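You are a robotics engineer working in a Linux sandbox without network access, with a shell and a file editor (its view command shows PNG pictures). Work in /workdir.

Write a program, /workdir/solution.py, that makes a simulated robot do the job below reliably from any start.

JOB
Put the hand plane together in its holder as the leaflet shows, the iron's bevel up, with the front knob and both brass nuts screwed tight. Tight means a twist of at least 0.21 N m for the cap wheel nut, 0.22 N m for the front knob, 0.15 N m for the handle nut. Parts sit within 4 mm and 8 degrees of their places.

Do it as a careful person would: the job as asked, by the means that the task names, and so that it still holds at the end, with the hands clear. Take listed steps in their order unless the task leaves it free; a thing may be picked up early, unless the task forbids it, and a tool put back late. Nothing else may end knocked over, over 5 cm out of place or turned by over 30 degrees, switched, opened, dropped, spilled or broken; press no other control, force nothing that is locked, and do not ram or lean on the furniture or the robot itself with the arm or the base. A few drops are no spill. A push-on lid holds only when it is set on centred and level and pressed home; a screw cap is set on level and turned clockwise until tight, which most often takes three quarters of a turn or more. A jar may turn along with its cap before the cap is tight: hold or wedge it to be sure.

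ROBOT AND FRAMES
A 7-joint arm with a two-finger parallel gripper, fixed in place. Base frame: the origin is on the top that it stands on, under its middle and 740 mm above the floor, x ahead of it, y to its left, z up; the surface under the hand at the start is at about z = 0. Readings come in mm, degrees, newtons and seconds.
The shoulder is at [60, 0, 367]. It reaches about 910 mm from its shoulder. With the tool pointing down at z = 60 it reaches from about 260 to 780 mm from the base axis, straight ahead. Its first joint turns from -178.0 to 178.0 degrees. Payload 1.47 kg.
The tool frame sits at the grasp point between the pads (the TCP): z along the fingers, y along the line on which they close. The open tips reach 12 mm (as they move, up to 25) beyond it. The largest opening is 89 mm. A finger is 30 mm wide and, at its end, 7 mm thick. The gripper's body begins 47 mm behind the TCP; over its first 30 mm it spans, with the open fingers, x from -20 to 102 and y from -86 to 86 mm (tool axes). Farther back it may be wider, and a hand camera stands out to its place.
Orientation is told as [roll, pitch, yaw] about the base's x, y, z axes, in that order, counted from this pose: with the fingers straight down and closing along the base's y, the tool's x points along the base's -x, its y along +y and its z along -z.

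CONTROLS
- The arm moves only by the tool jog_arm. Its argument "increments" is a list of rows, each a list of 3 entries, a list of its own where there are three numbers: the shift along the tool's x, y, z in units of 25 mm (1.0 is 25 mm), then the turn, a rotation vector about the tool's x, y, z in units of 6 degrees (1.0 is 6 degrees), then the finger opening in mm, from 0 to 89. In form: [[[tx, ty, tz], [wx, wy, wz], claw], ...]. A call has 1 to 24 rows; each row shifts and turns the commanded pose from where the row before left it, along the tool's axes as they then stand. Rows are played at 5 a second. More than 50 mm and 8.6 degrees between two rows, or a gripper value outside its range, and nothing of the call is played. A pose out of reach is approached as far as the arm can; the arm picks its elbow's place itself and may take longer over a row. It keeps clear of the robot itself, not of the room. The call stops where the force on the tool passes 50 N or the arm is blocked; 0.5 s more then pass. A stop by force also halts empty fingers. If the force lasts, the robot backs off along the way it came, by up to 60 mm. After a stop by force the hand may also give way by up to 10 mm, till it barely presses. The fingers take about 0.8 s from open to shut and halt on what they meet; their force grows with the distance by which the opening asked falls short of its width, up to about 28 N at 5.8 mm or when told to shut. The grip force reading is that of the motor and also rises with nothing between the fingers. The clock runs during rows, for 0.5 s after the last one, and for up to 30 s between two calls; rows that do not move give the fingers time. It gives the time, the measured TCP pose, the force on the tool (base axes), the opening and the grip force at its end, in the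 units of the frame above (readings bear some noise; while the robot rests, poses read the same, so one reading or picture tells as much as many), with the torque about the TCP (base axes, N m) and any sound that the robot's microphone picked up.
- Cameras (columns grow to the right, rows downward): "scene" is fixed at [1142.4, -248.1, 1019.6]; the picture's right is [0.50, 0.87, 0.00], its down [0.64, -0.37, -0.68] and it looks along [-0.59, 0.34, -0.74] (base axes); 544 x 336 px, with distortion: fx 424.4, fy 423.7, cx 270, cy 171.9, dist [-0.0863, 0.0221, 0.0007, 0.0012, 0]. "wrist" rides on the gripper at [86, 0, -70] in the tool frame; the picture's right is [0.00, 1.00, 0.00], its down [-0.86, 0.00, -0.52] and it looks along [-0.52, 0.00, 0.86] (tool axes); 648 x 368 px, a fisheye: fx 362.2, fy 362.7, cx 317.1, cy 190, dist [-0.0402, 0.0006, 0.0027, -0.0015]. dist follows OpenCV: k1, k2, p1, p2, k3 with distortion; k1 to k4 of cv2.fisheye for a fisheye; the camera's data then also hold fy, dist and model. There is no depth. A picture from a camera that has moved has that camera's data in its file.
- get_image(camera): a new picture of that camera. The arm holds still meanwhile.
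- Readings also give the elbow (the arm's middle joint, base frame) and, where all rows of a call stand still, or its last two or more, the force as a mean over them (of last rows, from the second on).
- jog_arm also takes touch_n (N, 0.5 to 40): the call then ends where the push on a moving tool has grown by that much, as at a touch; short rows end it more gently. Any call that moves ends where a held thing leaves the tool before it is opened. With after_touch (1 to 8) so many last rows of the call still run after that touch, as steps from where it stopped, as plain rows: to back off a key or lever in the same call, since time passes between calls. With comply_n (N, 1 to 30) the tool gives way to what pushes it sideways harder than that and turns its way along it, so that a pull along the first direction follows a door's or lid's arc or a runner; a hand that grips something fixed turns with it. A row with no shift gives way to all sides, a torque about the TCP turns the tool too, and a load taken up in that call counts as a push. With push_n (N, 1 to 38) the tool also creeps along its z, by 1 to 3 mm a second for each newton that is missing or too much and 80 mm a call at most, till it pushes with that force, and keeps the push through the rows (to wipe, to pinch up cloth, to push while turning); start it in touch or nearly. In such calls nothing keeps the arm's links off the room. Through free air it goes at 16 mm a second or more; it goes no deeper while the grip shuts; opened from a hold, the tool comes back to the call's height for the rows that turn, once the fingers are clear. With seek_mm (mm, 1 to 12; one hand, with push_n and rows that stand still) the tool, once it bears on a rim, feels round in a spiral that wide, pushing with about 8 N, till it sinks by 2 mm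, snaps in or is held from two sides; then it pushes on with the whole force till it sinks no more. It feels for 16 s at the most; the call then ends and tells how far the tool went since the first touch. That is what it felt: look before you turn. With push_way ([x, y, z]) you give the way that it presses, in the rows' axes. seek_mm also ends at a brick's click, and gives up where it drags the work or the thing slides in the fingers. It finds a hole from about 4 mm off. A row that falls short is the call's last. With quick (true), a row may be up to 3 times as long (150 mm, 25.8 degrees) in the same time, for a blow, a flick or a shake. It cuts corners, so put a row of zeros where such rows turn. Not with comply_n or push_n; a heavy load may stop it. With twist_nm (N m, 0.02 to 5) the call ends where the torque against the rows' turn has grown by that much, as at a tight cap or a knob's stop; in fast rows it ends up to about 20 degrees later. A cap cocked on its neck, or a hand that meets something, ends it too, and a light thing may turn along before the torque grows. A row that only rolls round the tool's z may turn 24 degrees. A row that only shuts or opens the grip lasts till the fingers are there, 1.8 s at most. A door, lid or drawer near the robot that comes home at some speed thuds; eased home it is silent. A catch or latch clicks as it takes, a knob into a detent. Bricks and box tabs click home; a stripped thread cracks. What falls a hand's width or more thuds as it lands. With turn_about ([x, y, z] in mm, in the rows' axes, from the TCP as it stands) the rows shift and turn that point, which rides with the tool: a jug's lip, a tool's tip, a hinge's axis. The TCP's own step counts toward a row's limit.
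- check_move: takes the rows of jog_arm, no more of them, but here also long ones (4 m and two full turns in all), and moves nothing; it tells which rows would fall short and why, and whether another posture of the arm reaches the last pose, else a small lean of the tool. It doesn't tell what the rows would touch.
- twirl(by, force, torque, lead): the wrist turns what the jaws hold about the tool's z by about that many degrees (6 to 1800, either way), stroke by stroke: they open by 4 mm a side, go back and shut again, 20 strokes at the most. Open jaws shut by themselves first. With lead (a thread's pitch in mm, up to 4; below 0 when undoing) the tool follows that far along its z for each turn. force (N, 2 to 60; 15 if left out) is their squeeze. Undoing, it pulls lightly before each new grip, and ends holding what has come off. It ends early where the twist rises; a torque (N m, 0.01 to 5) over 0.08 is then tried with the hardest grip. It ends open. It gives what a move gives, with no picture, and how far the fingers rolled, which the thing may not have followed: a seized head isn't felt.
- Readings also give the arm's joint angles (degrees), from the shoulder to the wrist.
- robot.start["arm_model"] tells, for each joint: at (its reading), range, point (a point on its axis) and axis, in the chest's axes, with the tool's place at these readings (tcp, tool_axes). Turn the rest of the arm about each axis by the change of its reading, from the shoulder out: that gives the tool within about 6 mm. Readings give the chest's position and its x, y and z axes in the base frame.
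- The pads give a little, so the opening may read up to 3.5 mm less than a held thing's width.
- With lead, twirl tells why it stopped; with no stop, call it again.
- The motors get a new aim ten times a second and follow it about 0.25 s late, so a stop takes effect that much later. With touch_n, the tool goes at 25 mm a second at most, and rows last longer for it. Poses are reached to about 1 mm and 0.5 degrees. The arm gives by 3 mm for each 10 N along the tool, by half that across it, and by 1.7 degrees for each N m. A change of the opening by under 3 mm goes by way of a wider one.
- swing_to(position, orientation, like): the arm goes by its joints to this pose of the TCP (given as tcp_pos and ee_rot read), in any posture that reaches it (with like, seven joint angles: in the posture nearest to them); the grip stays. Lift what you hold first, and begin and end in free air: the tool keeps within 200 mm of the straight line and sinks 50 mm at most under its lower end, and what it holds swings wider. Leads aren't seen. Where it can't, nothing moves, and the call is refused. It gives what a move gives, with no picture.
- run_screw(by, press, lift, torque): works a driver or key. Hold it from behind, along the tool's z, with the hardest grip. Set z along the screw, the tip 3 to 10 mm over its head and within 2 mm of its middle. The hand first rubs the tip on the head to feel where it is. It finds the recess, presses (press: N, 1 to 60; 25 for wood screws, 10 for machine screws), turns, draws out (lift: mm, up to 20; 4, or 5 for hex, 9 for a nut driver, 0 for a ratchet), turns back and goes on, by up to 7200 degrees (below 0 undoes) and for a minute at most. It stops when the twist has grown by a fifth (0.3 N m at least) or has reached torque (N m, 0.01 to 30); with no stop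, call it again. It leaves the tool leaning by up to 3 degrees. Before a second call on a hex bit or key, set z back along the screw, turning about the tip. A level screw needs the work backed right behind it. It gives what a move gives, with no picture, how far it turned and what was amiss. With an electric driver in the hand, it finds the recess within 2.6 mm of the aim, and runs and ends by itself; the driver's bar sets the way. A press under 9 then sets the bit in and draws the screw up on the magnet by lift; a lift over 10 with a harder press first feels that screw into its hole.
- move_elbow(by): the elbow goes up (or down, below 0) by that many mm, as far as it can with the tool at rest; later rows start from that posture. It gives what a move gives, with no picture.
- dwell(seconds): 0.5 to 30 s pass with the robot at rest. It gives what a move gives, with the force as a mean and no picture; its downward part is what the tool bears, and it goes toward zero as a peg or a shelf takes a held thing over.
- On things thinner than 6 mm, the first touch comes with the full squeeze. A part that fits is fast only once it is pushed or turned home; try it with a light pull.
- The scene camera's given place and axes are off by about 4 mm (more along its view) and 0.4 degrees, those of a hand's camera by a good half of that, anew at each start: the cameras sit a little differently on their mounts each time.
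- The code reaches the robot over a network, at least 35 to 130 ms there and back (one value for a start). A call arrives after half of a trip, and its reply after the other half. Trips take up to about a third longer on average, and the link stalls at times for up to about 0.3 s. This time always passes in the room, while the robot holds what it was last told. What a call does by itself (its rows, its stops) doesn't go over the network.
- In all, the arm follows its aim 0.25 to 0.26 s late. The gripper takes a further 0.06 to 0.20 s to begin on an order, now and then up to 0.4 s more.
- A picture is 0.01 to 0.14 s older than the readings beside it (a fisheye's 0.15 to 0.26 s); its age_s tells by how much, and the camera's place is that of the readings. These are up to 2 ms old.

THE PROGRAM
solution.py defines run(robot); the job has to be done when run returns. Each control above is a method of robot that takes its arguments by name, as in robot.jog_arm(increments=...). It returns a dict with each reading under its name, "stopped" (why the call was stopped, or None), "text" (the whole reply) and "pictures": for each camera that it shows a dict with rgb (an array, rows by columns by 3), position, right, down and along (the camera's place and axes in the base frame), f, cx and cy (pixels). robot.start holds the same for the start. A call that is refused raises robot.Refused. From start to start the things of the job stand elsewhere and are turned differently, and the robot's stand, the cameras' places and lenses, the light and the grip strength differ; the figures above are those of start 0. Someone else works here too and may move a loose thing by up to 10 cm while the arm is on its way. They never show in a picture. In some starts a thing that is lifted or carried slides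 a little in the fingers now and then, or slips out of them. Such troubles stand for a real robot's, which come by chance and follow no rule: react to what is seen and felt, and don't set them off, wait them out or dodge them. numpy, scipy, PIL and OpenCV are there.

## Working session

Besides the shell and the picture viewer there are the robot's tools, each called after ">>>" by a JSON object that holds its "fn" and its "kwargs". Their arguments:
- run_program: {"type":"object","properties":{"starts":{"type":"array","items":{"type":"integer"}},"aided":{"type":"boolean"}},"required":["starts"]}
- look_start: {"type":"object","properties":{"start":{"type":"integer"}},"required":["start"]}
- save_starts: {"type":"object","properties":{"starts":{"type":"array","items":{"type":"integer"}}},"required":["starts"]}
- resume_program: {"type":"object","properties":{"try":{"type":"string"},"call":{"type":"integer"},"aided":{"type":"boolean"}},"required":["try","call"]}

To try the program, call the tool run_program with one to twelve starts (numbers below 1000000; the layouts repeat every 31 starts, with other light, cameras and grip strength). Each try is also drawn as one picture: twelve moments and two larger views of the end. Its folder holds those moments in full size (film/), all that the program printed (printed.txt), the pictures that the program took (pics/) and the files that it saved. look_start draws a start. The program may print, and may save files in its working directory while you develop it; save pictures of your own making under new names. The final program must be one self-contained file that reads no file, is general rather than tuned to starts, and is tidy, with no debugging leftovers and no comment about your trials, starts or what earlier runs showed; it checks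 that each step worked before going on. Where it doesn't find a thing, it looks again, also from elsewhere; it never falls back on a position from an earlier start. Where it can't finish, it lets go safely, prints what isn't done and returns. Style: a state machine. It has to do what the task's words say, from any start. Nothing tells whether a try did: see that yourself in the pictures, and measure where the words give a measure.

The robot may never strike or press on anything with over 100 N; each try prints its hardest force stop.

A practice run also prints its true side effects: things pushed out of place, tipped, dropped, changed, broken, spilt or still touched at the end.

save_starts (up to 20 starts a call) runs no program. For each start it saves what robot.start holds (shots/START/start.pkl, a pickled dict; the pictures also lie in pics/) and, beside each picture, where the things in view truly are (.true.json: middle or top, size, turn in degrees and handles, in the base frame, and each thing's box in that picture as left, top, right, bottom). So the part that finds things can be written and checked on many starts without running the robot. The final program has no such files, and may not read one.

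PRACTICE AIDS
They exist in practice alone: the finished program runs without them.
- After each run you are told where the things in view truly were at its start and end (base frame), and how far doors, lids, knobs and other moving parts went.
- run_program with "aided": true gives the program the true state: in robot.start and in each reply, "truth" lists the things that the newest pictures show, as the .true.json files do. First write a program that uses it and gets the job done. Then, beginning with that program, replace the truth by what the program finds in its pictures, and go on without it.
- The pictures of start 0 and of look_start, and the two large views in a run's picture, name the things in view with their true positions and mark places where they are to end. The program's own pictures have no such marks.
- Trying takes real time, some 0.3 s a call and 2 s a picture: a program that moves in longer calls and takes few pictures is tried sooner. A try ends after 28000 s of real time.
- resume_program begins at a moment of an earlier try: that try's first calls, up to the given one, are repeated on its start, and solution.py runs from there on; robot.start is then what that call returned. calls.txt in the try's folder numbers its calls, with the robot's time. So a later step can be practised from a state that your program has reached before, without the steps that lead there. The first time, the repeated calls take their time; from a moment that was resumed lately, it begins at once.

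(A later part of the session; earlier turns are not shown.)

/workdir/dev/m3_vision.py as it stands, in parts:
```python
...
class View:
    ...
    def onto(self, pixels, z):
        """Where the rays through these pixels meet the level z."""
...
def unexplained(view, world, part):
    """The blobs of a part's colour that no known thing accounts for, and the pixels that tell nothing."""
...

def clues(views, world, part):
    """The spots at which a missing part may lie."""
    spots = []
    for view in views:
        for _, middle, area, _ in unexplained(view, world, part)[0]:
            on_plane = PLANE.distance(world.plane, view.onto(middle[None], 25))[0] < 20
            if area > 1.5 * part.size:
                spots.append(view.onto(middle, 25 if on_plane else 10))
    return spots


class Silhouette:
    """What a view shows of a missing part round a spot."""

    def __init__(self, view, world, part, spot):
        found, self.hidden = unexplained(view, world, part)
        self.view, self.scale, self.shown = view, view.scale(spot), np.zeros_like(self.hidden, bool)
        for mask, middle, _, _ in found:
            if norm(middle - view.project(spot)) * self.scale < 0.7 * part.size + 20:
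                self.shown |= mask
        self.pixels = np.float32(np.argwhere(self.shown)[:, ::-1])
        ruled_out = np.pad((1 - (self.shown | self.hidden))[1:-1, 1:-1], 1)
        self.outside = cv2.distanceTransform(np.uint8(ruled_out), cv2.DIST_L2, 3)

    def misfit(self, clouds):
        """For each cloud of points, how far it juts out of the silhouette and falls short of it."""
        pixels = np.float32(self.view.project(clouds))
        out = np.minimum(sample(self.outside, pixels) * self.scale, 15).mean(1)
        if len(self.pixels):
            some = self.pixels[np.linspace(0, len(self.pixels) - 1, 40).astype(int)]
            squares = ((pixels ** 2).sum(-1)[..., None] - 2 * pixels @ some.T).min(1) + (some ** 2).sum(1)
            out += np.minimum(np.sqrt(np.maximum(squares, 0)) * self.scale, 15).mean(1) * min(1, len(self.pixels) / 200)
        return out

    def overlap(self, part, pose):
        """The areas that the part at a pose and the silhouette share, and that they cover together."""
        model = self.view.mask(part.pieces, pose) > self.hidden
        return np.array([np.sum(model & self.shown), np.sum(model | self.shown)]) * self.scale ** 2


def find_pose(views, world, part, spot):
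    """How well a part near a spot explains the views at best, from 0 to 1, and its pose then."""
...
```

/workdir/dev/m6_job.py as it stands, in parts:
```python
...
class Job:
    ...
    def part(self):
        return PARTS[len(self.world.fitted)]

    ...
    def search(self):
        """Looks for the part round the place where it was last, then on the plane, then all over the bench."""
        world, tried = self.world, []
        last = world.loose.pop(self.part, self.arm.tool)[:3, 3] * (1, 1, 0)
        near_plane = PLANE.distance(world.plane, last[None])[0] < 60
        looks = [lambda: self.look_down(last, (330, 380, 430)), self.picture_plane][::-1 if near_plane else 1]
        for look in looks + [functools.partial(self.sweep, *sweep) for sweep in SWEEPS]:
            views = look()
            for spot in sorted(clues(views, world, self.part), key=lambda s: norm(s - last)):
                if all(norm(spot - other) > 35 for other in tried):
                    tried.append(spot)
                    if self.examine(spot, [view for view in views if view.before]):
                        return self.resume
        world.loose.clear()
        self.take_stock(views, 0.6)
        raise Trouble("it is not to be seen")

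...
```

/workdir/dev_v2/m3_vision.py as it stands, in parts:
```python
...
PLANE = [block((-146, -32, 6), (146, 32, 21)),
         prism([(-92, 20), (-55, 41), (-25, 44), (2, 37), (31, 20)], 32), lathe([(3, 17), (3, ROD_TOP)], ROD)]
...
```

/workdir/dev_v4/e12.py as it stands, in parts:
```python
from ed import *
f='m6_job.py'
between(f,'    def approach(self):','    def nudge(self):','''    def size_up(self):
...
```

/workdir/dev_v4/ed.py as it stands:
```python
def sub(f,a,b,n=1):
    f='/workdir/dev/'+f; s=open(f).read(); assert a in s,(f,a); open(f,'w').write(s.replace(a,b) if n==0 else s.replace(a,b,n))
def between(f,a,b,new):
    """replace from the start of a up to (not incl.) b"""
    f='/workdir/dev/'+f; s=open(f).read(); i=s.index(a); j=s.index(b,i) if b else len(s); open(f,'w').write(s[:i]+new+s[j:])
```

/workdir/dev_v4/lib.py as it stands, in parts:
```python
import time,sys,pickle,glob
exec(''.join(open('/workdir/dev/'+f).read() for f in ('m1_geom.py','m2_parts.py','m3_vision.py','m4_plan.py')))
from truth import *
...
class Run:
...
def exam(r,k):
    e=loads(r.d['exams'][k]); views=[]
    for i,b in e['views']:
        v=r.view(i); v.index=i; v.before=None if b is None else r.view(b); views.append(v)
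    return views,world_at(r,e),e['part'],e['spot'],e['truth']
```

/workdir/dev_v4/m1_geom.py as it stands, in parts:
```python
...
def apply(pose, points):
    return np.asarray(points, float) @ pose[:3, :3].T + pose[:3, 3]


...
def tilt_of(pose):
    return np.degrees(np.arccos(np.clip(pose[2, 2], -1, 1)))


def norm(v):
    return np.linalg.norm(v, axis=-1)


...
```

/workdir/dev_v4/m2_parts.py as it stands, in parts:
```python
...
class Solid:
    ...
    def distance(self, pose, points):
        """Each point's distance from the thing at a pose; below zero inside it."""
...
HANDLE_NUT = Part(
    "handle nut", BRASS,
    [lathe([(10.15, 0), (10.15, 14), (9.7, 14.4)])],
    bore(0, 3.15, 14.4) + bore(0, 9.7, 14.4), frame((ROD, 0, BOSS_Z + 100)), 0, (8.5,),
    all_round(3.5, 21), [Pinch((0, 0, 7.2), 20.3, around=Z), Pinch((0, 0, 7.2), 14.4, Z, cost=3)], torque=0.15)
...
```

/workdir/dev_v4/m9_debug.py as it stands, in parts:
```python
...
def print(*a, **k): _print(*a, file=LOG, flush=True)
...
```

>>> {"fn": "run_program", "kwargs": {"starts": [25,33,35,36,38,40,41,42,44,49,54,61], "aided": true}}

```text
start 25: the program ran to its end; ended at 2709 s after 1304 calls; force stops 0; side effects: none; picture: runs/032_start25/film.png
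truly, at the start (base frame, mm): depth adjuster middle [292.0, 98.0, 10.0], turned -76.0 degrees; plane iron middle [186.0, 153.0, 16.0], turned -2.0 degrees; lever cap middle [255.0, 292.0, 10.0], turned -9.0 degrees; mouth lever middle [486.0, 146.0, 10.0], turned -154.0 degrees; plane handle middle [541.0, 62.0, 50.0], turned -64.0 degrees; cap wheel nut middle [451.0, 90.0, 14.0], turned -97.0 degrees; front knob middle [617.0, 69.0, 27.0], turned -55.0 degrees; handle nut middle [775.0, 197.0, 8.0], turned 64.0 degrees; plane body middle [500.0, 250.0, 67.0], turned 0.0 degrees; iron rest middle [187.0, 153.0, 7.0], turned -2.0 degrees
truly, at the end (base frame, mm): depth adjuster middle [529.0, 250.0, 22.0], turned 1.0 degrees; plane iron middle [485.0, 249.0, 25.0], turned 0.0 degrees; lever cap middle [479.0, 249.0, 37.0], turned 0.0 degrees; mouth lever middle [384.0, 249.0, 28.0], turned 0.0 degrees; plane handle middle [606.0, 249.0, 68.0], turned 0.0 degrees; cap wheel nut middle [468.0, 249.0, 53.0], turned 157.0 degrees; front knob middle [395.0, 249.0, 47.0], turned -137.0 degrees; handle nut middle [606.0, 249.0, 131.0], turned 125.0 degrees; iron rest middle [187.0, 153.0, 7.0], turned -2.0 degrees
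earch handle nut it is not to be seen ; TROUBLE search handle nut it is not to be seen ; TROUBLE search handle nut it is not to be seen ; TROUBLE search handle nut it is not to be seen ; TROUBLE search handle nut it is not to be seen ; TROUBLE search handle nut it is not to be seen ; TROUBLE search handle nut it is not to be seen ; END calls 1304 t 2708.7 pictures 410 cpu 236 ; FITTED 7 troubles 8

start 33: the program ran to its end; ended at 2181 s after 1072 calls; force stops 0; side effects: none; picture: runs/032_start33/film.png
truly, at the start (base frame, mm): depth adjuster middle [387.0, 263.0, 10.0], turned -154.0 degrees; plane iron middle [214.0, 189.0, 16.0], turned -19.0 degrees; lever cap middle [94.0, 346.0, 10.0], turned -14.0 degrees; mouth lever middle [446.0, 69.0, 10.0], turned -120.0 degrees; plane handle middle [644.0, 134.0, 50.0], turned -71.0 degrees; cap wheel nut middle [349.0, 176.0, 14.0], turned 85.0 degrees; front knob middle [462.0, 136.0, 27.0], turned -85.0 degrees; handle nut middle [634.0, 349.0, 8.0], turned 156.0 degrees; iron rest middle [215.0, 189.0, 7.0], turned -19.0 degrees; plane body middle [400.0, 350.0, 67.0], turned 0.0 degrees; leaflet middle [350.0, 524.0, 133.0], turned 3.0 degrees
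truly, at the end (base frame, mm): depth adjuster middle [428.0, 350.0, 22.0], turned 0.0 degrees; plane iron middle [385.0, 351.0, 25.0], turned 0.0 degrees; lever cap middle [379.0, 351.0, 37.0], turned 0.0 degrees; mouth lever middle [283.0, 350.0, 28.0], turned 0.0 degrees; plane handle middle [506.0, 350.0, 68.0], turned 0.0 degrees; cap wheel nut middle [367.0, 350.0, 53.0], turned 29.0 degrees; front knob middle [294.0, 350.0, 47.0], turned -169.0 degrees; handle nut middle [505.0, 350.0, 131.0], turned -174.0 degrees; iron rest middle [215.0, 189.0, 7.0], turned -19.0 degrees; leaflet middle [350.0, 524.0, 133.0], turned 3.0 degrees; plane body middle [399.0, 350.0, 67.0], turned 0.0 degrees
earch handle nut it is not to be seen ; TROUBLE search handle nut it is not to be seen ; TROUBLE search handle nut it is not to be seen ; TROUBLE search handle nut it is not to be seen ; TROUBLE search handle nut it is not to be seen ; TROUBLE search handle nut it is not to be seen ; TROUBLE search handle nut it is not to be seen ; END calls 1072 t 2180.7 pictures 347 cpu 173 ; FITTED 7 troubles 7

start 35: the program ran to its end; ended at 1333 s after 540 calls; force stops 0; side effects: none; picture: runs/032_start35/film.png
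truly, at the start (base frame, mm): depth adjuster middle [379.0, 215.0, 10.0], turned 168.0 degrees; plane iron middle [171.0, 206.0, 16.0], turned -35.0 degrees; lever cap middle [165.0, 523.0, 10.0], turned -28.0 degrees; mouth lever middle [266.0, 298.0, 10.0], turned 74.0 degrees; plane handle middle [699.0, 371.0, 50.0], turned -32.0 degrees; cap wheel nut middle [512.0, 280.0, 14.0], turned 5.0 degrees; front knob middle [516.0, 204.0, 27.0], turned 105.0 degrees; handle nut middle [703.0, 313.0, 8.0], turned 95.0 degrees; iron rest middle [172.0, 205.0, 7.0], turned -35.0 degrees; plane body middle [450.0, 400.0, 67.0], turned 0.0 degrees; leaflet middle [467.0, 580.0, 133.0], turned -1.0 degrees
truly, at the end (base frame, mm): depth adjuster middle [479.0, 400.0, 22.0], turned 0.0 degrees; plane iron middle [435.0, 400.0, 25.0], turned 0.0 degrees; lever cap middle [429.0, 400.0, 37.0], turned 0.0 degrees; mouth lever middle [333.0, 400.0, 28.0], turned 0.0 degrees; plane handle middle [556.0, 399.0, 68.0], turned 0.0 degrees; cap wheel nut middle [418.0, 400.0, 53.0], turned -164.0 degrees; front knob middle [345.0, 400.0, 47.0], turned 21.0 degrees; handle nut middle [556.0, 400.0, 125.0], turned 171.0 degrees; plane body middle [450.0, 400.0, 67.0], turned 0.0 degrees; leaflet middle [467.0, 580.0, 133.0], turned -1.0 degrees; iron rest middle [172.0, 205.0, 7.0], turned -35.0 degrees
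TROUBLE pick cap wheel nut it does not lie where it was seen ; END calls 540 t 1333.1 pictures 129 cpu 64 ; FITTED 8 troubles 1

start 36: the program ran to its end; ended at 1364 s after 565 calls; force stops 0; side effects: none; picture: runs/032_start36/film.png
truly, at the start (base frame, mm): depth adjuster middle [184.0, 408.0, 10.0], turned -63.0 degrees; plane iron middle [212.0, 182.0, 16.0], turned 38.0 degrees; lever cap middle [164.0, 293.0, 10.0], turned -8.0 degrees; mouth lever middle [327.0, -33.0, 10.0], turned -94.0 degrees; plane handle middle [678.0, 273.0, 50.0], turned 49.0 degrees; cap wheel nut middle [528.0, 172.0, 14.0], turned 21.0 degrees; front knob middle [539.0, 100.0, 27.0], turned 144.0 degrees; handle nut middle [751.0, 220.0, 8.0], turned 154.0 degrees; iron rest middle [213.0, 183.0, 7.0], turned 38.0 degrees; plane body middle [450.0, 300.0, 67.0], turned 0.0 degrees; leaflet middle [480.0, 494.0, 133.0], turned -6.0 degrees
truly, at the end (base frame, mm): depth adjuster middle [479.0, 300.0, 22.0], turned 0.0 degrees; plane iron middle [435.0, 300.0, 25.0], turned 0.0 degrees; lever cap middle [429.0, 300.0, 37.0], turned 0.0 degrees; mouth lever middle [334.0, 300.0, 28.0], turned 0.0 degrees; plane handle middle [555.0, 299.0, 68.0], turned 0.0 degrees; cap wheel nut middle [418.0, 299.0, 53.0], turned -94.0 degrees; front knob middle [345.0, 299.0, 47.0], turned 27.0 degrees; handle nut middle [556.0, 299.0, 125.0], turned -130.0 degrees; plane body middle [450.0, 299.0, 67.0], turned 0.0 degrees; iron rest middle [213.0, 183.0, 7.0], turned 38.0 degrees; leaflet middle [480.0, 494.0, 133.0], turned -6.0 degrees
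TROUBLE insert depth adjuster it has shifted in the fingers ; END calls 565 t 1364.3 pictures 126 cpu 64 ; FITTED 8 troubles 1

start 38: the program ran to its end; ended at 1525 s after 625 calls; force stops 0; side effects: none; picture: runs/032_start38/film.png
truly, at the start (base frame, mm): depth adjuster middle [308.0, -121.0, 10.0], turned -177.0 degrees; plane iron middle [188.0, -21.0, 16.0], turned -37.0 degrees; lever cap middle [385.0, 94.0, 10.0], turned -8.0 degrees; mouth lever middle [624.0, -388.0, 10.0], turned -49.0 degrees; plane handle middle [776.0, -363.0, 50.0], turned -25.0 degrees; cap wheel nut middle [334.0, -187.0, 14.0], turned 67.0 degrees; front knob middle [471.0, -361.0, 27.0], turned -74.0 degrees; handle nut middle [583.0, -462.0, 8.0], turned 71.0 degrees; leaflet middle [683.0, -19.0, 133.0], turned -43.0 degrees; plane body middle [495.0, -141.0, 67.0], turned -45.0 degrees; iron rest middle [188.0, -22.0, 7.0], turned -37.0 degrees
truly, at the end (base frame, mm): depth adjuster middle [514.0, -162.0, 22.0], turned -46.0 degrees; plane iron middle [484.0, -131.0, 25.0], turned -45.0 degrees; lever cap middle [479.0, -127.0, 37.0], turned -45.0 degrees; mouth lever middle [412.0, -58.0, 28.0], turned -45.0 degrees; plane handle middle [570.0, -217.0, 68.0], turned -45.0 degrees; cap wheel nut middle [472.0, -119.0, 53.0], turned -56.0 degrees; front knob middle [420.0, -67.0, 47.0], turned -143.0 degrees; handle nut middle [569.0, -217.0, 125.0], turned 100.0 degrees; plane body middle [495.0, -142.0, 67.0], turned -45.0 degrees; leaflet middle [683.0, -19.0, 133.0], turned -43.0 degrees; iron rest middle [188.0, -22.0, 7.0], turned -37.0 degrees
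TROUBLE carry mouth lever the arm was stopped on its way (stopped in r ; TROUBLE pick mouth lever it does not lie where it was seen ; TROUBLE carry plane handle the arm was stopped on its way (stopped in  ; END calls 625 t 1525.1 pictures 151 cpu 73 ; FITTED 8 troubles 3

start 40: the program ran to its end; ended at 1214 s after 495 calls; force stops 0; side effects: none; picture: runs/032_start40/film.png
truly, at the start (base frame, mm): depth adjuster middle [414.0, 249.0, 10.0], turned -64.0 degrees; plane iron middle [261.0, 142.0, 16.0], turned -34.0 degrees; lever cap middle [258.0, 328.0, 10.0], turned 25.0 degrees; mouth lever middle [602.0, 234.0, 10.0], turned 19.0 degrees; plane handle middle [532.0, 72.0, 50.0], turned -161.0 degrees; cap wheel nut middle [404.0, 157.0, 14.0], turned -112.0 degrees; front knob middle [747.0, 284.0, 27.0], turned -78.0 degrees; handle nut middle [691.0, 108.0, 8.0], turned 100.0 degrees; plane body middle [500.0, 350.0, 67.0], turned 0.0 degrees; leaflet middle [491.0, 534.0, 133.0], turned 3.0 degrees
truly, at the end (base frame, mm): depth adjuster middle [529.0, 349.0, 22.0], turned 0.0 degrees; plane iron middle [485.0, 349.0, 25.0], turned 0.0 degrees; lever cap middle [480.0, 349.0, 37.0], turned 0.0 degrees; mouth lever middle [382.0, 350.0, 28.0], turned 1.0 degrees; plane handle middle [606.0, 349.0, 68.0], turned 0.0 degrees; cap wheel nut middle [468.0, 349.0, 53.0], turned 132.0 degrees; front knob middle [395.0, 349.0, 47.0], turned -102.0 degrees; handle nut middle [606.0, 349.0, 125.0], turned 117.0 degrees; plane body middle [500.0, 349.0, 67.0], turned 0.0 degrees; leaflet middle [491.0, 534.0, 133.0], turned 3.0 degrees; iron rest middle [262.0, 141.0, 7.0], turned -34.0 degrees
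TROUBLE pick front knob it does not lie where it was seen ; END calls 495 t 1213.7 pictures 113 cpu 55 ; FITTED 8 troubles 1

start 41: the program ran to its end; ended at 1344 s after 507 calls; force stops 0; side effects: none; picture: runs/032_start41/film.png
truly, at the start (base frame, mm): depth adjuster middle [364.0, 557.0, 10.0], turned 2.0 degrees; plane iron middle [138.0, 522.0, 16.0], turned -103.0 degrees; lever cap middle [263.0, 623.0, 10.0], turned -72.0 degrees; mouth lever middle [102.0, 262.0, 10.0], turned 121.0 degrees; plane handle middle [324.0, -53.0, 50.0], turned 60.0 degrees; cap wheel nut middle [251.0, 347.0, 14.0], turned 71.0 degrees; front knob middle [249.0, 262.0, 27.0], turned -70.0 degrees; handle nut middle [184.0, 54.0, 8.0], turned -60.0 degrees; leaflet middle [536.0, 321.0, 133.0], turned -86.0 degrees; plane body middle [350.0, 350.0, 67.0], turned -90.0 degrees
truly, at the end (base frame, mm): depth adjuster middle [349.0, 321.0, 22.0], turned -90.0 degrees; plane iron middle [349.0, 363.0, 26.0], turned -90.0 degrees; lever cap middle [350.0, 370.0, 37.0], turned -90.0 degrees; mouth lever middle [351.0, 467.0, 28.0], turned -90.0 degrees; plane handle middle [350.0, 243.0, 68.0], turned -90.0 degrees; cap wheel nut middle [350.0, 382.0, 53.0], turned -108.0 degrees; front knob middle [350.0, 455.0, 47.0], turned -178.0 degrees; handle nut middle [349.0, 244.0, 125.0], turned 134.0 degrees; plane body middle [350.0, 350.0, 67.0], turned -90.0 degrees; leaflet middle [536.0, 321.0, 133.0], turned -86.0 degrees; iron rest middle [137.0, 521.0, 7.0], turned -103.0 degrees
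END calls 507 t 1344.2 pictures 115 cpu 53 ; FITTED 8 troubles 0

start 42: the program ran to its end; ended at 2637 s after 1243 calls; force stops 0; side effects: none; picture: runs/032_start42/film.png
truly, at the start (base frame, mm): depth adjuster middle [524.0, -2.0, 10.0], turned -46.0 degrees; plane iron middle [205.0, 115.0, 16.0], turned 29.0 degrees; lever cap middle [245.0, 263.0, 10.0], turned -4.0 degrees; mouth lever middle [749.0, 185.0, 10.0], turned -172.0 degrees; plane handle middle [720.0, 310.0, 50.0], turned -149.0 degrees; cap wheel nut middle [552.0, 120.0, 14.0], turned -114.0 degrees; front knob middle [666.0, 148.0, 27.0], turned -8.0 degrees; handle nut middle [667.0, 41.0, 8.0], turned -46.0 degrees
truly, at the end (base frame, mm): depth adjuster middle [529.0, 249.0, 22.0], turned 0.0 degrees; plane iron middle [486.0, 250.0, 26.0], turned 0.0 degrees; lever cap middle [479.0, 249.0, 37.0], turned 0.0 degrees; mouth lever middle [383.0, 250.0, 28.0], turned 0.0 degrees; plane handle middle [606.0, 250.0, 68.0], turned 0.0 degrees; cap wheel nut middle [468.0, 249.0, 53.0], turned -136.0 degrees; front knob middle [395.0, 249.0, 47.0], turned -64.0 degrees; handle nut middle [606.0, 250.0, 131.0], turned 14.0 degrees; iron rest middle [206.0, 116.0, 7.0], turned 29.0 degrees
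earch handle nut it is not to be seen ; TROUBLE search handle nut it is not to be seen ; TROUBLE search handle nut it is not to be seen ; TROUBLE search handle nut it is not to be seen ; TROUBLE search handle nut it is not to be seen ; TROUBLE search handle nut it is not to be seen ; TROUBLE search handle nut it is not to be seen ; END calls 1243 t 2636.7 pictures 389 cpu 231 ; FITTED 7 troubles 7

start 44: the program ran to its end; ended at 1332 s after 551 calls; force stops 0; side effects: none; picture: runs/032_start44/film.png
truly, at the start (base frame, mm): depth adjuster middle [242.0, 89.0, 10.0], turned 17.0 degrees; plane iron middle [180.0, -12.0, 16.0], turned -48.0 degrees; lever cap middle [342.0, 251.0, 10.0], turned -47.0 degrees; mouth lever middle [362.0, -147.0, 10.0], turned -164.0 degrees; plane handle middle [743.0, -187.0, 50.0], turned 135.0 degrees; cap wheel nut middle [343.0, 11.0, 14.0], turned -92.0 degrees; front knob middle [517.0, -227.0, 27.0], turned -121.0 degrees; handle nut middle [619.0, -249.0, 8.0], turned -85.0 degrees; plane body middle [495.0, 0.0, 67.0], turned -45.0 degrees; leaflet middle [629.0, 139.0, 133.0], turned -40.0 degrees; iron rest middle [181.0, -12.0, 7.0], turned -48.0 degrees
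truly, at the end (base frame, mm): depth adjuster middle [515.0, -20.0, 22.0], turned -45.0 degrees; plane iron middle [484.0, 10.0, 25.0], turned -45.0 degrees; lever cap middle [480.0, 14.0, 37.0], turned -45.0 degrees; mouth lever middle [412.0, 83.0, 28.0], turned -45.0 degrees; plane handle middle [570.0, -75.0, 68.0], turned -45.0 degrees; cap wheel nut middle [472.0, 22.0, 53.0], turned -151.0 degrees; front knob middle [421.0, 74.0, 47.0], turned 171.0 degrees; handle nut middle [570.0, -76.0, 125.0], turned -175.0 degrees; plane body middle [495.0, -1.0, 67.0], turned -45.0 degrees; leaflet middle [629.0, 139.0, 133.0], turned -40.0 degrees; iron rest middle [181.0, -12.0, 7.0], turned -48.0 degrees
TROUBLE pick handle nut it does not lie where it was seen ; END calls 551 t 1331.9 pictures 126 cpu 61 ; FITTED 8 troubles 1

start 49: the program ran to its end; ended at 1189 s after 459 calls; force stops 0; side effects: none; picture: runs/032_start49/film.png
truly, at the start (base frame, mm): depth adjuster middle [467.0, 88.0, 10.0], turned -106.0 degrees; plane iron middle [263.0, 162.0, 16.0], turned -1.0 degrees; lever cap middle [183.0, 390.0, 10.0], turned -28.0 degrees; mouth lever middle [333.0, 232.0, 10.0], turned -115.0 degrees; plane handle middle [448.0, 235.0, 50.0], turned -156.0 degrees; cap wheel nut middle [525.0, 256.0, 14.0], turned -3.0 degrees; front knob middle [611.0, 237.0, 27.0], turned 21.0 degrees; handle nut middle [667.0, 263.0, 8.0], turned 43.0 degrees; iron rest middle [264.0, 162.0, 7.0], turned -1.0 degrees; plane body middle [500.0, 350.0, 67.0], turned 0.0 degrees
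truly, at the end (base frame, mm): depth adjuster middle [529.0, 350.0, 22.0], turned 0.0 degrees; plane iron middle [485.0, 349.0, 26.0], turned 1.0 degrees; lever cap middle [479.0, 350.0, 37.0], turned 1.0 degrees; mouth lever middle [383.0, 350.0, 28.0], turned 0.0 degrees; plane handle middle [606.0, 350.0, 68.0], turned 0.0 degrees; cap wheel nut middle [468.0, 350.0, 53.0], turned -58.0 degrees; front knob middle [395.0, 349.0, 47.0], turned -35.0 degrees; handle nut middle [606.0, 350.0, 125.0], turned 58.0 degrees; plane body middle [500.0, 350.0, 67.0], turned 0.0 degrees; iron rest middle [264.0, 162.0, 7.0], turned -1.0 degrees; leaflet middle [571.0, 536.0, 133.0], turned -9.0 degrees
END calls 459 t 1188.5 pictures 104 cpu 51 ; FITTED 8 troubles 0

start 54: the program ran to its end; ended at 2103 s after 963 calls; force stops 0; side effects: none; picture: runs/032_start54/film.png
truly, at the start (base frame, mm): depth adjuster middle [450.0, 241.0, 10.0], turned -87.0 degrees; plane iron middle [699.0, 303.0, 16.0], turned -138.0 degrees; lever cap middle [782.0, 124.0, 10.0], turned -132.0 degrees; mouth lever middle [458.0, -236.0, 10.0], turned -105.0 degrees; plane handle middle [381.0, -328.0, 50.0], turned 121.0 degrees; cap wheel nut middle [547.0, 160.0, 14.0], turned -5.0 degrees; front knob middle [346.0, 74.0, 27.0], turned -21.0 degrees; handle nut middle [335.0, -70.0, 8.0], turned 123.0 degrees; plane body middle [566.0, 0.0, 67.0], turned -135.0 degrees; leaflet middle [756.0, -108.0, 133.0], turned -132.0 degrees
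truly, at the end (base frame, mm): depth adjuster middle [544.0, -20.0, 22.0], turned -135.0 degrees; plane iron middle [575.0, 10.0, 25.0], turned -135.0 degrees; lever cap middle [579.0, 15.0, 37.0], turned -135.0 degrees; mouth lever middle [648.0, 83.0, 28.0], turned -134.0 degrees; plane handle middle [490.0, -76.0, 68.0], turned -135.0 degrees; cap wheel nut middle [587.0, 22.0, 53.0], turned -134.0 degrees; front knob middle [639.0, 74.0, 47.0], turned -93.0 degrees; handle nut middle [490.0, -75.0, 131.0], turned -74.0 degrees; iron rest middle [698.0, 302.0, 7.0], turned -138.0 degrees; leaflet middle [756.0, -108.0, 133.0], turned -132.0 degrees; plane body middle [565.0, 0.0, 67.0], turned -135.0 degrees
stopped in ro ; TROUBLE carry handle nut the arm was stopped on its way (stopped in ro ; TROUBLE search handle nut it is not to be seen ; TROUBLE search handle nut it is not to be seen ; TROUBLE search handle nut it is not to be seen ; TROUBLE search handle nut it is not to be seen ; TROUBLE search handle nut it is not to be seen ; END calls 963 t 2102.4 pictures 262 cpu 134 ; FITTED 7 troubles 10

start 61: the program ran to its end; ended at 1445 s after 607 calls; force stops 0; side effects: none; picture: runs/032_start61/film.png
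truly, at the start (base frame, mm): depth adjuster middle [417.0, 147.0, 10.0], turned 11.0 degrees; plane iron middle [112.0, 274.0, 16.0], turned 11.0 degrees; lever cap middle [231.0, 337.0, 10.0], turned -4.0 degrees; mouth lever middle [512.0, 117.0, 10.0], turned 25.0 degrees; plane handle middle [538.0, 230.0, 50.0], turned -167.0 degrees; cap wheel nut middle [286.0, 212.0, 14.0], turned 34.0 degrees; front knob middle [596.0, 130.0, 27.0], turned -28.0 degrees; handle nut middle [661.0, 314.0, 8.0], turned -115.0 degrees; plane body middle [450.0, 350.0, 67.0], turned 0.0 degrees; leaflet middle [453.0, 531.0, 133.0], turned 3.0 degrees
truly, at the end (base frame, mm): depth adjuster middle [478.0, 350.0, 22.0], turned 0.0 degrees; plane iron middle [435.0, 349.0, 25.0], turned 0.0 degrees; lever cap middle [429.0, 349.0, 37.0], turned 0.0 degrees; mouth lever middle [333.0, 350.0, 28.0], turned 0.0 degrees; plane handle middle [557.0, 349.0, 68.0], turned -1.0 degrees; cap wheel nut middle [418.0, 350.0, 53.0], turned -103.0 degrees; front knob middle [345.0, 350.0, 47.0], turned 77.0 degrees; handle nut middle [556.0, 349.0, 125.0], turned 135.0 degrees; plane body middle [450.0, 350.0, 67.0], turned 0.0 degrees; leaflet middle [453.0, 531.0, 133.0], turned 3.0 degrees; iron rest middle [113.0, 274.0, 7.0], turned 11.0 degrees
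TROUBLE carry depth adjuster the arm was stopped on its way (stopped i ; TROUBLE carry front knob the arm was stopped on its way (stopped in ro ; TROUBLE pick handle nut the hand was stopped in lifting (stopped in ro ; END calls 607 t 1445.4 pictures 144 cpu 80 ; FITTED 8 troubles 3
```

```bash
cd /workdir/dev; for s in 25 33 35 36 38 40 41 42 44 49 54 61; do echo "== $s: $(grep -B1 LETGO ../runs/032_start$s/log.txt | grep tighten | cut -d']' -f2 | tr '\n' ';') regrips: $(grep -c '\] regrip' ../runs/032_start$s/log.txt) unw: $(grep -c unwound ../runs/032_start$s/log.txt) turned: $(grep ' turned' ../runs/032_start$s/log.txt | tr -d '\n')"; done; sed -n '/tighten handle nut/,$p' ../runs/032_start33/log.txt | cut -c1-140 | head -30; sed -n '/size_up handle nut/,$p' ../runs/032_start54/log.txt | grep -v 'stock\|located\|hypoth'| cut -c1-140 | head -50
```

```text
== 25:  tighten handle nut; regrips: 0 unw: 0 turned:    turned 2189.00   turned 2160.00
== 33:  tighten handle nut; regrips: 0 unw: 1 turned:    turned 2224.00   turned 2164.00
== 35:  tighten cap wheel nut; regrips: 1 unw: 0 turned:    turned 2214.00   turned 2164.00   turned 2173.00
== 36:  tighten cap wheel nut; regrips: 1 unw: 0 turned:    turned 2234.00   turned 2224.00   turned 2166.00
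== 38:  tighten cap wheel nut; regrips: 1 unw: 2 turned:    turned 2195.00   turned 2170.00   turned 2176.00
== 40:  tighten front knob; regrips: 1 unw: 0 turned:    turned 2175.00   turned 2174.00   turned 2162.00
== 41:  tighten cap wheel nut; regrips: 1 unw: 1 turned:    turned 2231.00   turned 2170.00   turned 2285.00
== 42:  tighten handle nut; regrips: 0 unw: 1 turned:    turned 2234.00   turned 2161.00
== 44:  tighten cap wheel nut; regrips: 1 unw: 0 turned:    turned 2224.00   turned 2180.00   turned 2167.00
== 49:  tighten front knob; regrips: 1 unw: 0 turned:    turned 2224.00   turned 2175.00   turned 2173.00
== 54:  tighten handle nut; regrips: 0 unw: 2 turned:    turned 2251.00   turned 2174.00
== 61:  tighten front knob; regrips: 1 unw: 1 turned:    turned 2225.00   turned 2175.00   turned 2172.00
[379 t=918 v95] tighten handle nut
   LETGO
handle nut: test drop
[381 t=920 v95] recover handle nut
[383 t=923 v95] search handle nut
      truth handle nut [505.0, 350.0, 131.0] -174.0 0 [124.0, 139.0]
   examine [451.82 352.41  25.  ]
   exam 0
      hypothesis tilt 105 yaw -44 low 0.2 share 0.31 iou 0.05 [455.83 354.82  11.66]
      hypothesis tilt 85 yaw 9 low 1.8 share 0.35 iou 0.06 [455.22 353.23  12.64]
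      hypothesis tilt 64 yaw -155 low 1.5 share 0.35 iou 0.07 [454.87 354.78  13.76]
      hypothesis tilt 119 yaw 151 low 1.5 share 0.36 iou 0.07 [453.78 353.5   13.62]
      hypothesis tilt 96 yaw 14 low -1.0 share 0.29 iou 0.06 [454.66 355.87   9.88]
      hypothesis tilt 112 yaw -169 low 2.0 share 0.32 iou 0.06 [453.89 353.73  13.9 ]
      hypothesis tilt 125 yaw 154 low 2.3 share 0.33 iou 0.06 [454.09 354.22  14.53]
      hypothesis tilt 107 yaw 154 low 2.8 share 0.36 iou 0.07 [453.2  353.82  14.47]
      hypothesis tilt 109 yaw 168 low 1.9 share 0.35 iou 0.07 [453.44 353.87  13.74]
      hypothesis tilt 128 yaw 136 low 2.5 share 0.33 iou 0.06 [453.66 353.95  14.61]
   found 0.22 95 96 97 98 99 100
   examine [560.29 374.6   25.  ]
   exam 1
      hypothesis tilt 135 yaw -62 low 44.0 share 0.25 iou 0.22 [551.51 363.25  56.01]
      hypothesis tilt 69 yaw 58 low 41.4 share 0.26 iou 0.20 [557.85 365.18  53.42]
      hypothesis tilt 112 yaw -110 low 41.5 share 0.32 iou 0.20 [558.56 365.65  53.45]
      hypothesis tilt 41 yaw -27 low 40.6 share 0.27 iou 0.19 [557.74 364.8   52.73]
      hypothesis tilt 19 yaw 40 low 43.2 share 0.28 iou 0.21 [557.48 366.1   53.27]
      hypothesis tilt 83 yaw 104 low 40.7 share 0.28 iou 0.20 [558.56 366.85  51.69]
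      hypothesis tilt 134 yaw -62 low 42.4 share 0.27 iou 0.23 [551.03 363.09  54.39]
      hypothesis tilt 130 yaw -61 low 43.7 share 0.24 iou 0.23 [551.33 363.58  55.86]
      hypothesis tilt 120 yaw -56 low 42.9 share 0.25 iou 0.23 [551.13 363.82  55.05]
[545 t=1256 v127] size_up handle nut
[545 t=1256 v127] approach handle nut
   grasp True w 21 lean 0.00 cost 0.00 stood True
      truth handle nut [335.0, -70.0, 8.0] 123.0 0 [0.0, 15.0]
[548 t=1259 v128] pick handle nut
   gripped 20.80 27.80 [0.0, 0.6, 0.4] [-0.   -0.85 -1.25 -0.1  -0.2   0.1 ]
   lifted 21.30 [-0.6, -0.4, -0.6]
[558 t=1272 v130] carry handle nut
    #559 stopped stopped in row 2: the held thing left the tool; the commanded pose is now the measured one
   TROUBLE carry handle nut the arm was stopped on its way (stopped in row 2: the held thing left the tool; the commanded pose is now the me
handle nut: the arm was stopped on its way (stopped in row 2: the held thing left the tool; the commanded pose is now the measured one)
[559 t=1273 v130] recover handle nut
[561 t=1275 v130] search handle nut
      truth handle nut [372.0, -73.0, 8.0] 122.0 0 [0.0, 15.0]
   examine [373.02 -72.81  10.  ]
   exam 3
   found 0.93 131 132 133
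[572 t=1306 v134] resume handle nut
[572 t=1306 v134] approach handle nut
   grasp True w 21 lean 0.00 cost 0.00 stood True
[575 t=1309 v135] pick handle nut
   gripped 20.50 27.70 [-0.8, -0.4, 0.6] [0.06 0.19 0.45 0.3  0.   0.15]
   lifted 0.00 [0.0, -0.5, 0.4]
[588 t=1325 v137] carry handle nut
    #589 stopped stopped in row 1: the held thing left the tool; the commanded pose is now the measured one
   TROUBLE carry handle nut the arm was stopped on its way (stopped in row 1: the held thing left the tool; the commanded pose is now the me
handle nut: the arm was stopped on its way (stopped in row 1: the held thing left the tool; the commanded pose is now the measured one)
[589 t=1326 v137] recover handle nut
[591 t=1328 v137] search handle nut
      truth handle nut [378.0, -72.0, 8.0] 121.0 0 [0.0, 15.0]
   examine [378.68 -71.56  10.  ]
   exam 4
   found 0.93 140 141 142
[610 t=1369 v143] resume handle nut
[610 t=1369 v143] approach handle nut
   grasp True w 21 lean 0.00 cost 0.00 stood True
[613 t=1372 v144] pick handle nut
   gripped 20.80 27.50 [-0.5, -0.2, 0.1] [ 0.59  0.29 -0.25  0.    0.   -0.19]
   lifted 20.80 [-0.4, -0.6, -1.2]
[626 t=1389 v146] carry handle nut
[628 t=1395 v146] insert handle nut
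      truth-held [-0.2 -0.1  0.5] yaw 120 tilt 0/0
   hold 0.00 0.00 match 0.94 width 20.80 gap 21.30
   rim 8.50 [0.73 0.11 6.5 ] [-3.3, 2.1, 2.7]
      truth-held [-0.2  0.4 -0.7] yaw 121 tilt 0/0
   hold 0.00 0.50 match 1.04 width 20.80 gap 6.00
    #638 stopped stopped in row 5: the force on the tool changed by
      truth-held [-0.3  0.4 -0.2] yaw 121 tilt 0/0
   hold 0.00 0.50 match 1.04 width 20.80 gap 6.00
[639 t=1406 v149] tighten handle nut
```

```bash
cd /workdir/dev; python3 - <<'E'
from ed import *
between('m3_vision.py','def clues(','class Silhouette','''def clues(views, world, part):
    """The spots at which a missing part may lie."""
    spots, seat = [], apply(world.plane @ part.seat, part.middle)
    for view in views:
        for _, middle, area, _ in unexplained(view, world, part)[0]:
            on_plane = PLANE.distance(world.plane, view.onto(middle[None], 25))[0] < 20
            if area > 1.5 * part.size:
                at_seat = norm(view.onto(middle, seat[2]) - seat) < 15
                spots.append(seat if at_seat else view.onto(middle, 25 if on_plane else 10))
    return spots


''')
sub('m6_job.py','key=lambda s: norm(s - last)):','key=lambda s: norm((s - last)[:2])):')
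E
cat > t25.py <<'E'
from lib import *
import lib; lib.note=lambda *a:0
for n in ('32.33','32.25','32.42','32.54'):
    r=Run(n); k=next(k for k in range(len(r.d['exams'])) if exam(r,k)[2] is HANDLE_NUT and exam(r,k)[4]['centre'][2]>100)
    views,w,p,spot,t=exam(r,k); c=clues([v for v in views if v.before],w,p); print(n,[np.round(x) for x in c])
    seat=apply(w.plane@p.seat,p.middle)
    for vs in (views,views[:3]):
        sc,pose=find_pose(vs,w,p,seat); print('   ',round(sc,2),apply(pose,p.middle),tilt_of(pose),t['centre'])
E
python3 t25.py; grep -h -A4 'TROUBLE' ../runs/032_start{36,38,61}/log.txt | grep 'TROUBLE\|truth' | cut -c1-130
```

```text
32.33 [array([567., 520.,  10.]), array([506., 350., 125.]), array([452., 352.,  25.]), array([506., 350., 125.]), array([601., 506.,  10.]), array([506., 350., 125.])]
    0.74 [505.36 349.78 131.21] 1.517473065798753 [505.0, 350.0, 131.0]
    0.83 [505.02 349.44 131.31] 2.6117812091422907 [505.0, 350.0, 131.0]
32.25 [array([606., 250., 125.]), array([552., 250.,  25.]), array([606., 250., 125.]), array([606., 250., 125.])]
    0.86 [606.17 249.08 131.55] 2.1570845000566137 [606.0, 249.0, 131.0]
    0.9 [606.09 249.24 131.62] 3.1504976552257253 [606.0, 249.0, 131.0]
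32.42 [array([606., 250., 125.]), array([552., 248.,  25.]), array([606., 250., 125.]), array([606., 250., 125.])]
    0.85 [606.2  249.3  131.63] 2.2343997281531824 [606.0, 250.0, 131.0]
    0.91 [606.03 249.32 131.4 ] 1.8507171771628066 [606.0, 250.0, 131.0]
32.54 [array([491., -75., 125.]), array([491., -75., 125.]), array([491., -75., 125.])]
    0.87 [489.77 -74.86 131.36] 2.4704292263752134 [490.0, -75.0, 131.0]
    0.91 [489.7  -75.05 131.15] 1.964803633966037 [490.0, -75.0, 131.0]
   TROUBLE insert depth adjuster it has shifted in the fingers
      truth-held [-0.4 -0.5  0.6] yaw -0 tilt 2/1
   TROUBLE carry mouth lever the arm was stopped on its way (stopped in row 13: the held thing left the tool; the commanded pose i
      truth mouth lever [430.0, -276.0, 10.0] -48.0 0 [0.0, 20.0]
   TROUBLE pick mouth lever it does not lie where it was seen
   TROUBLE carry plane handle the arm was stopped on its way (stopped in row 9: the held thing left the tool; the commanded pose i
      truth plane handle [469.0, -413.0, 12.0] 48.0 90 [0.0, 24.0]
   TROUBLE carry depth adjuster the arm was stopped on its way (stopped in row 1: the held thing left the tool; the commanded pose
      truth depth adjuster [393.0, 151.0, 8.0] 4.0 120 [-6.0, 22.0]
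   TROUBLE carry front knob the arm was stopped on its way (stopped in row 18: the held thing left the tool; the commanded pose is
      truth front knob [323.0, 121.0, 17.0] -158.0 80 [-11.0, 46.0]
   TROUBLE pick handle nut the hand was stopped in lifting (stopped in row 9: the held thing left the tool; the commanded pose is 
      truth handle nut [667.0, 310.0, 8.0] -120.0 0 [0.0, 15.0]
```

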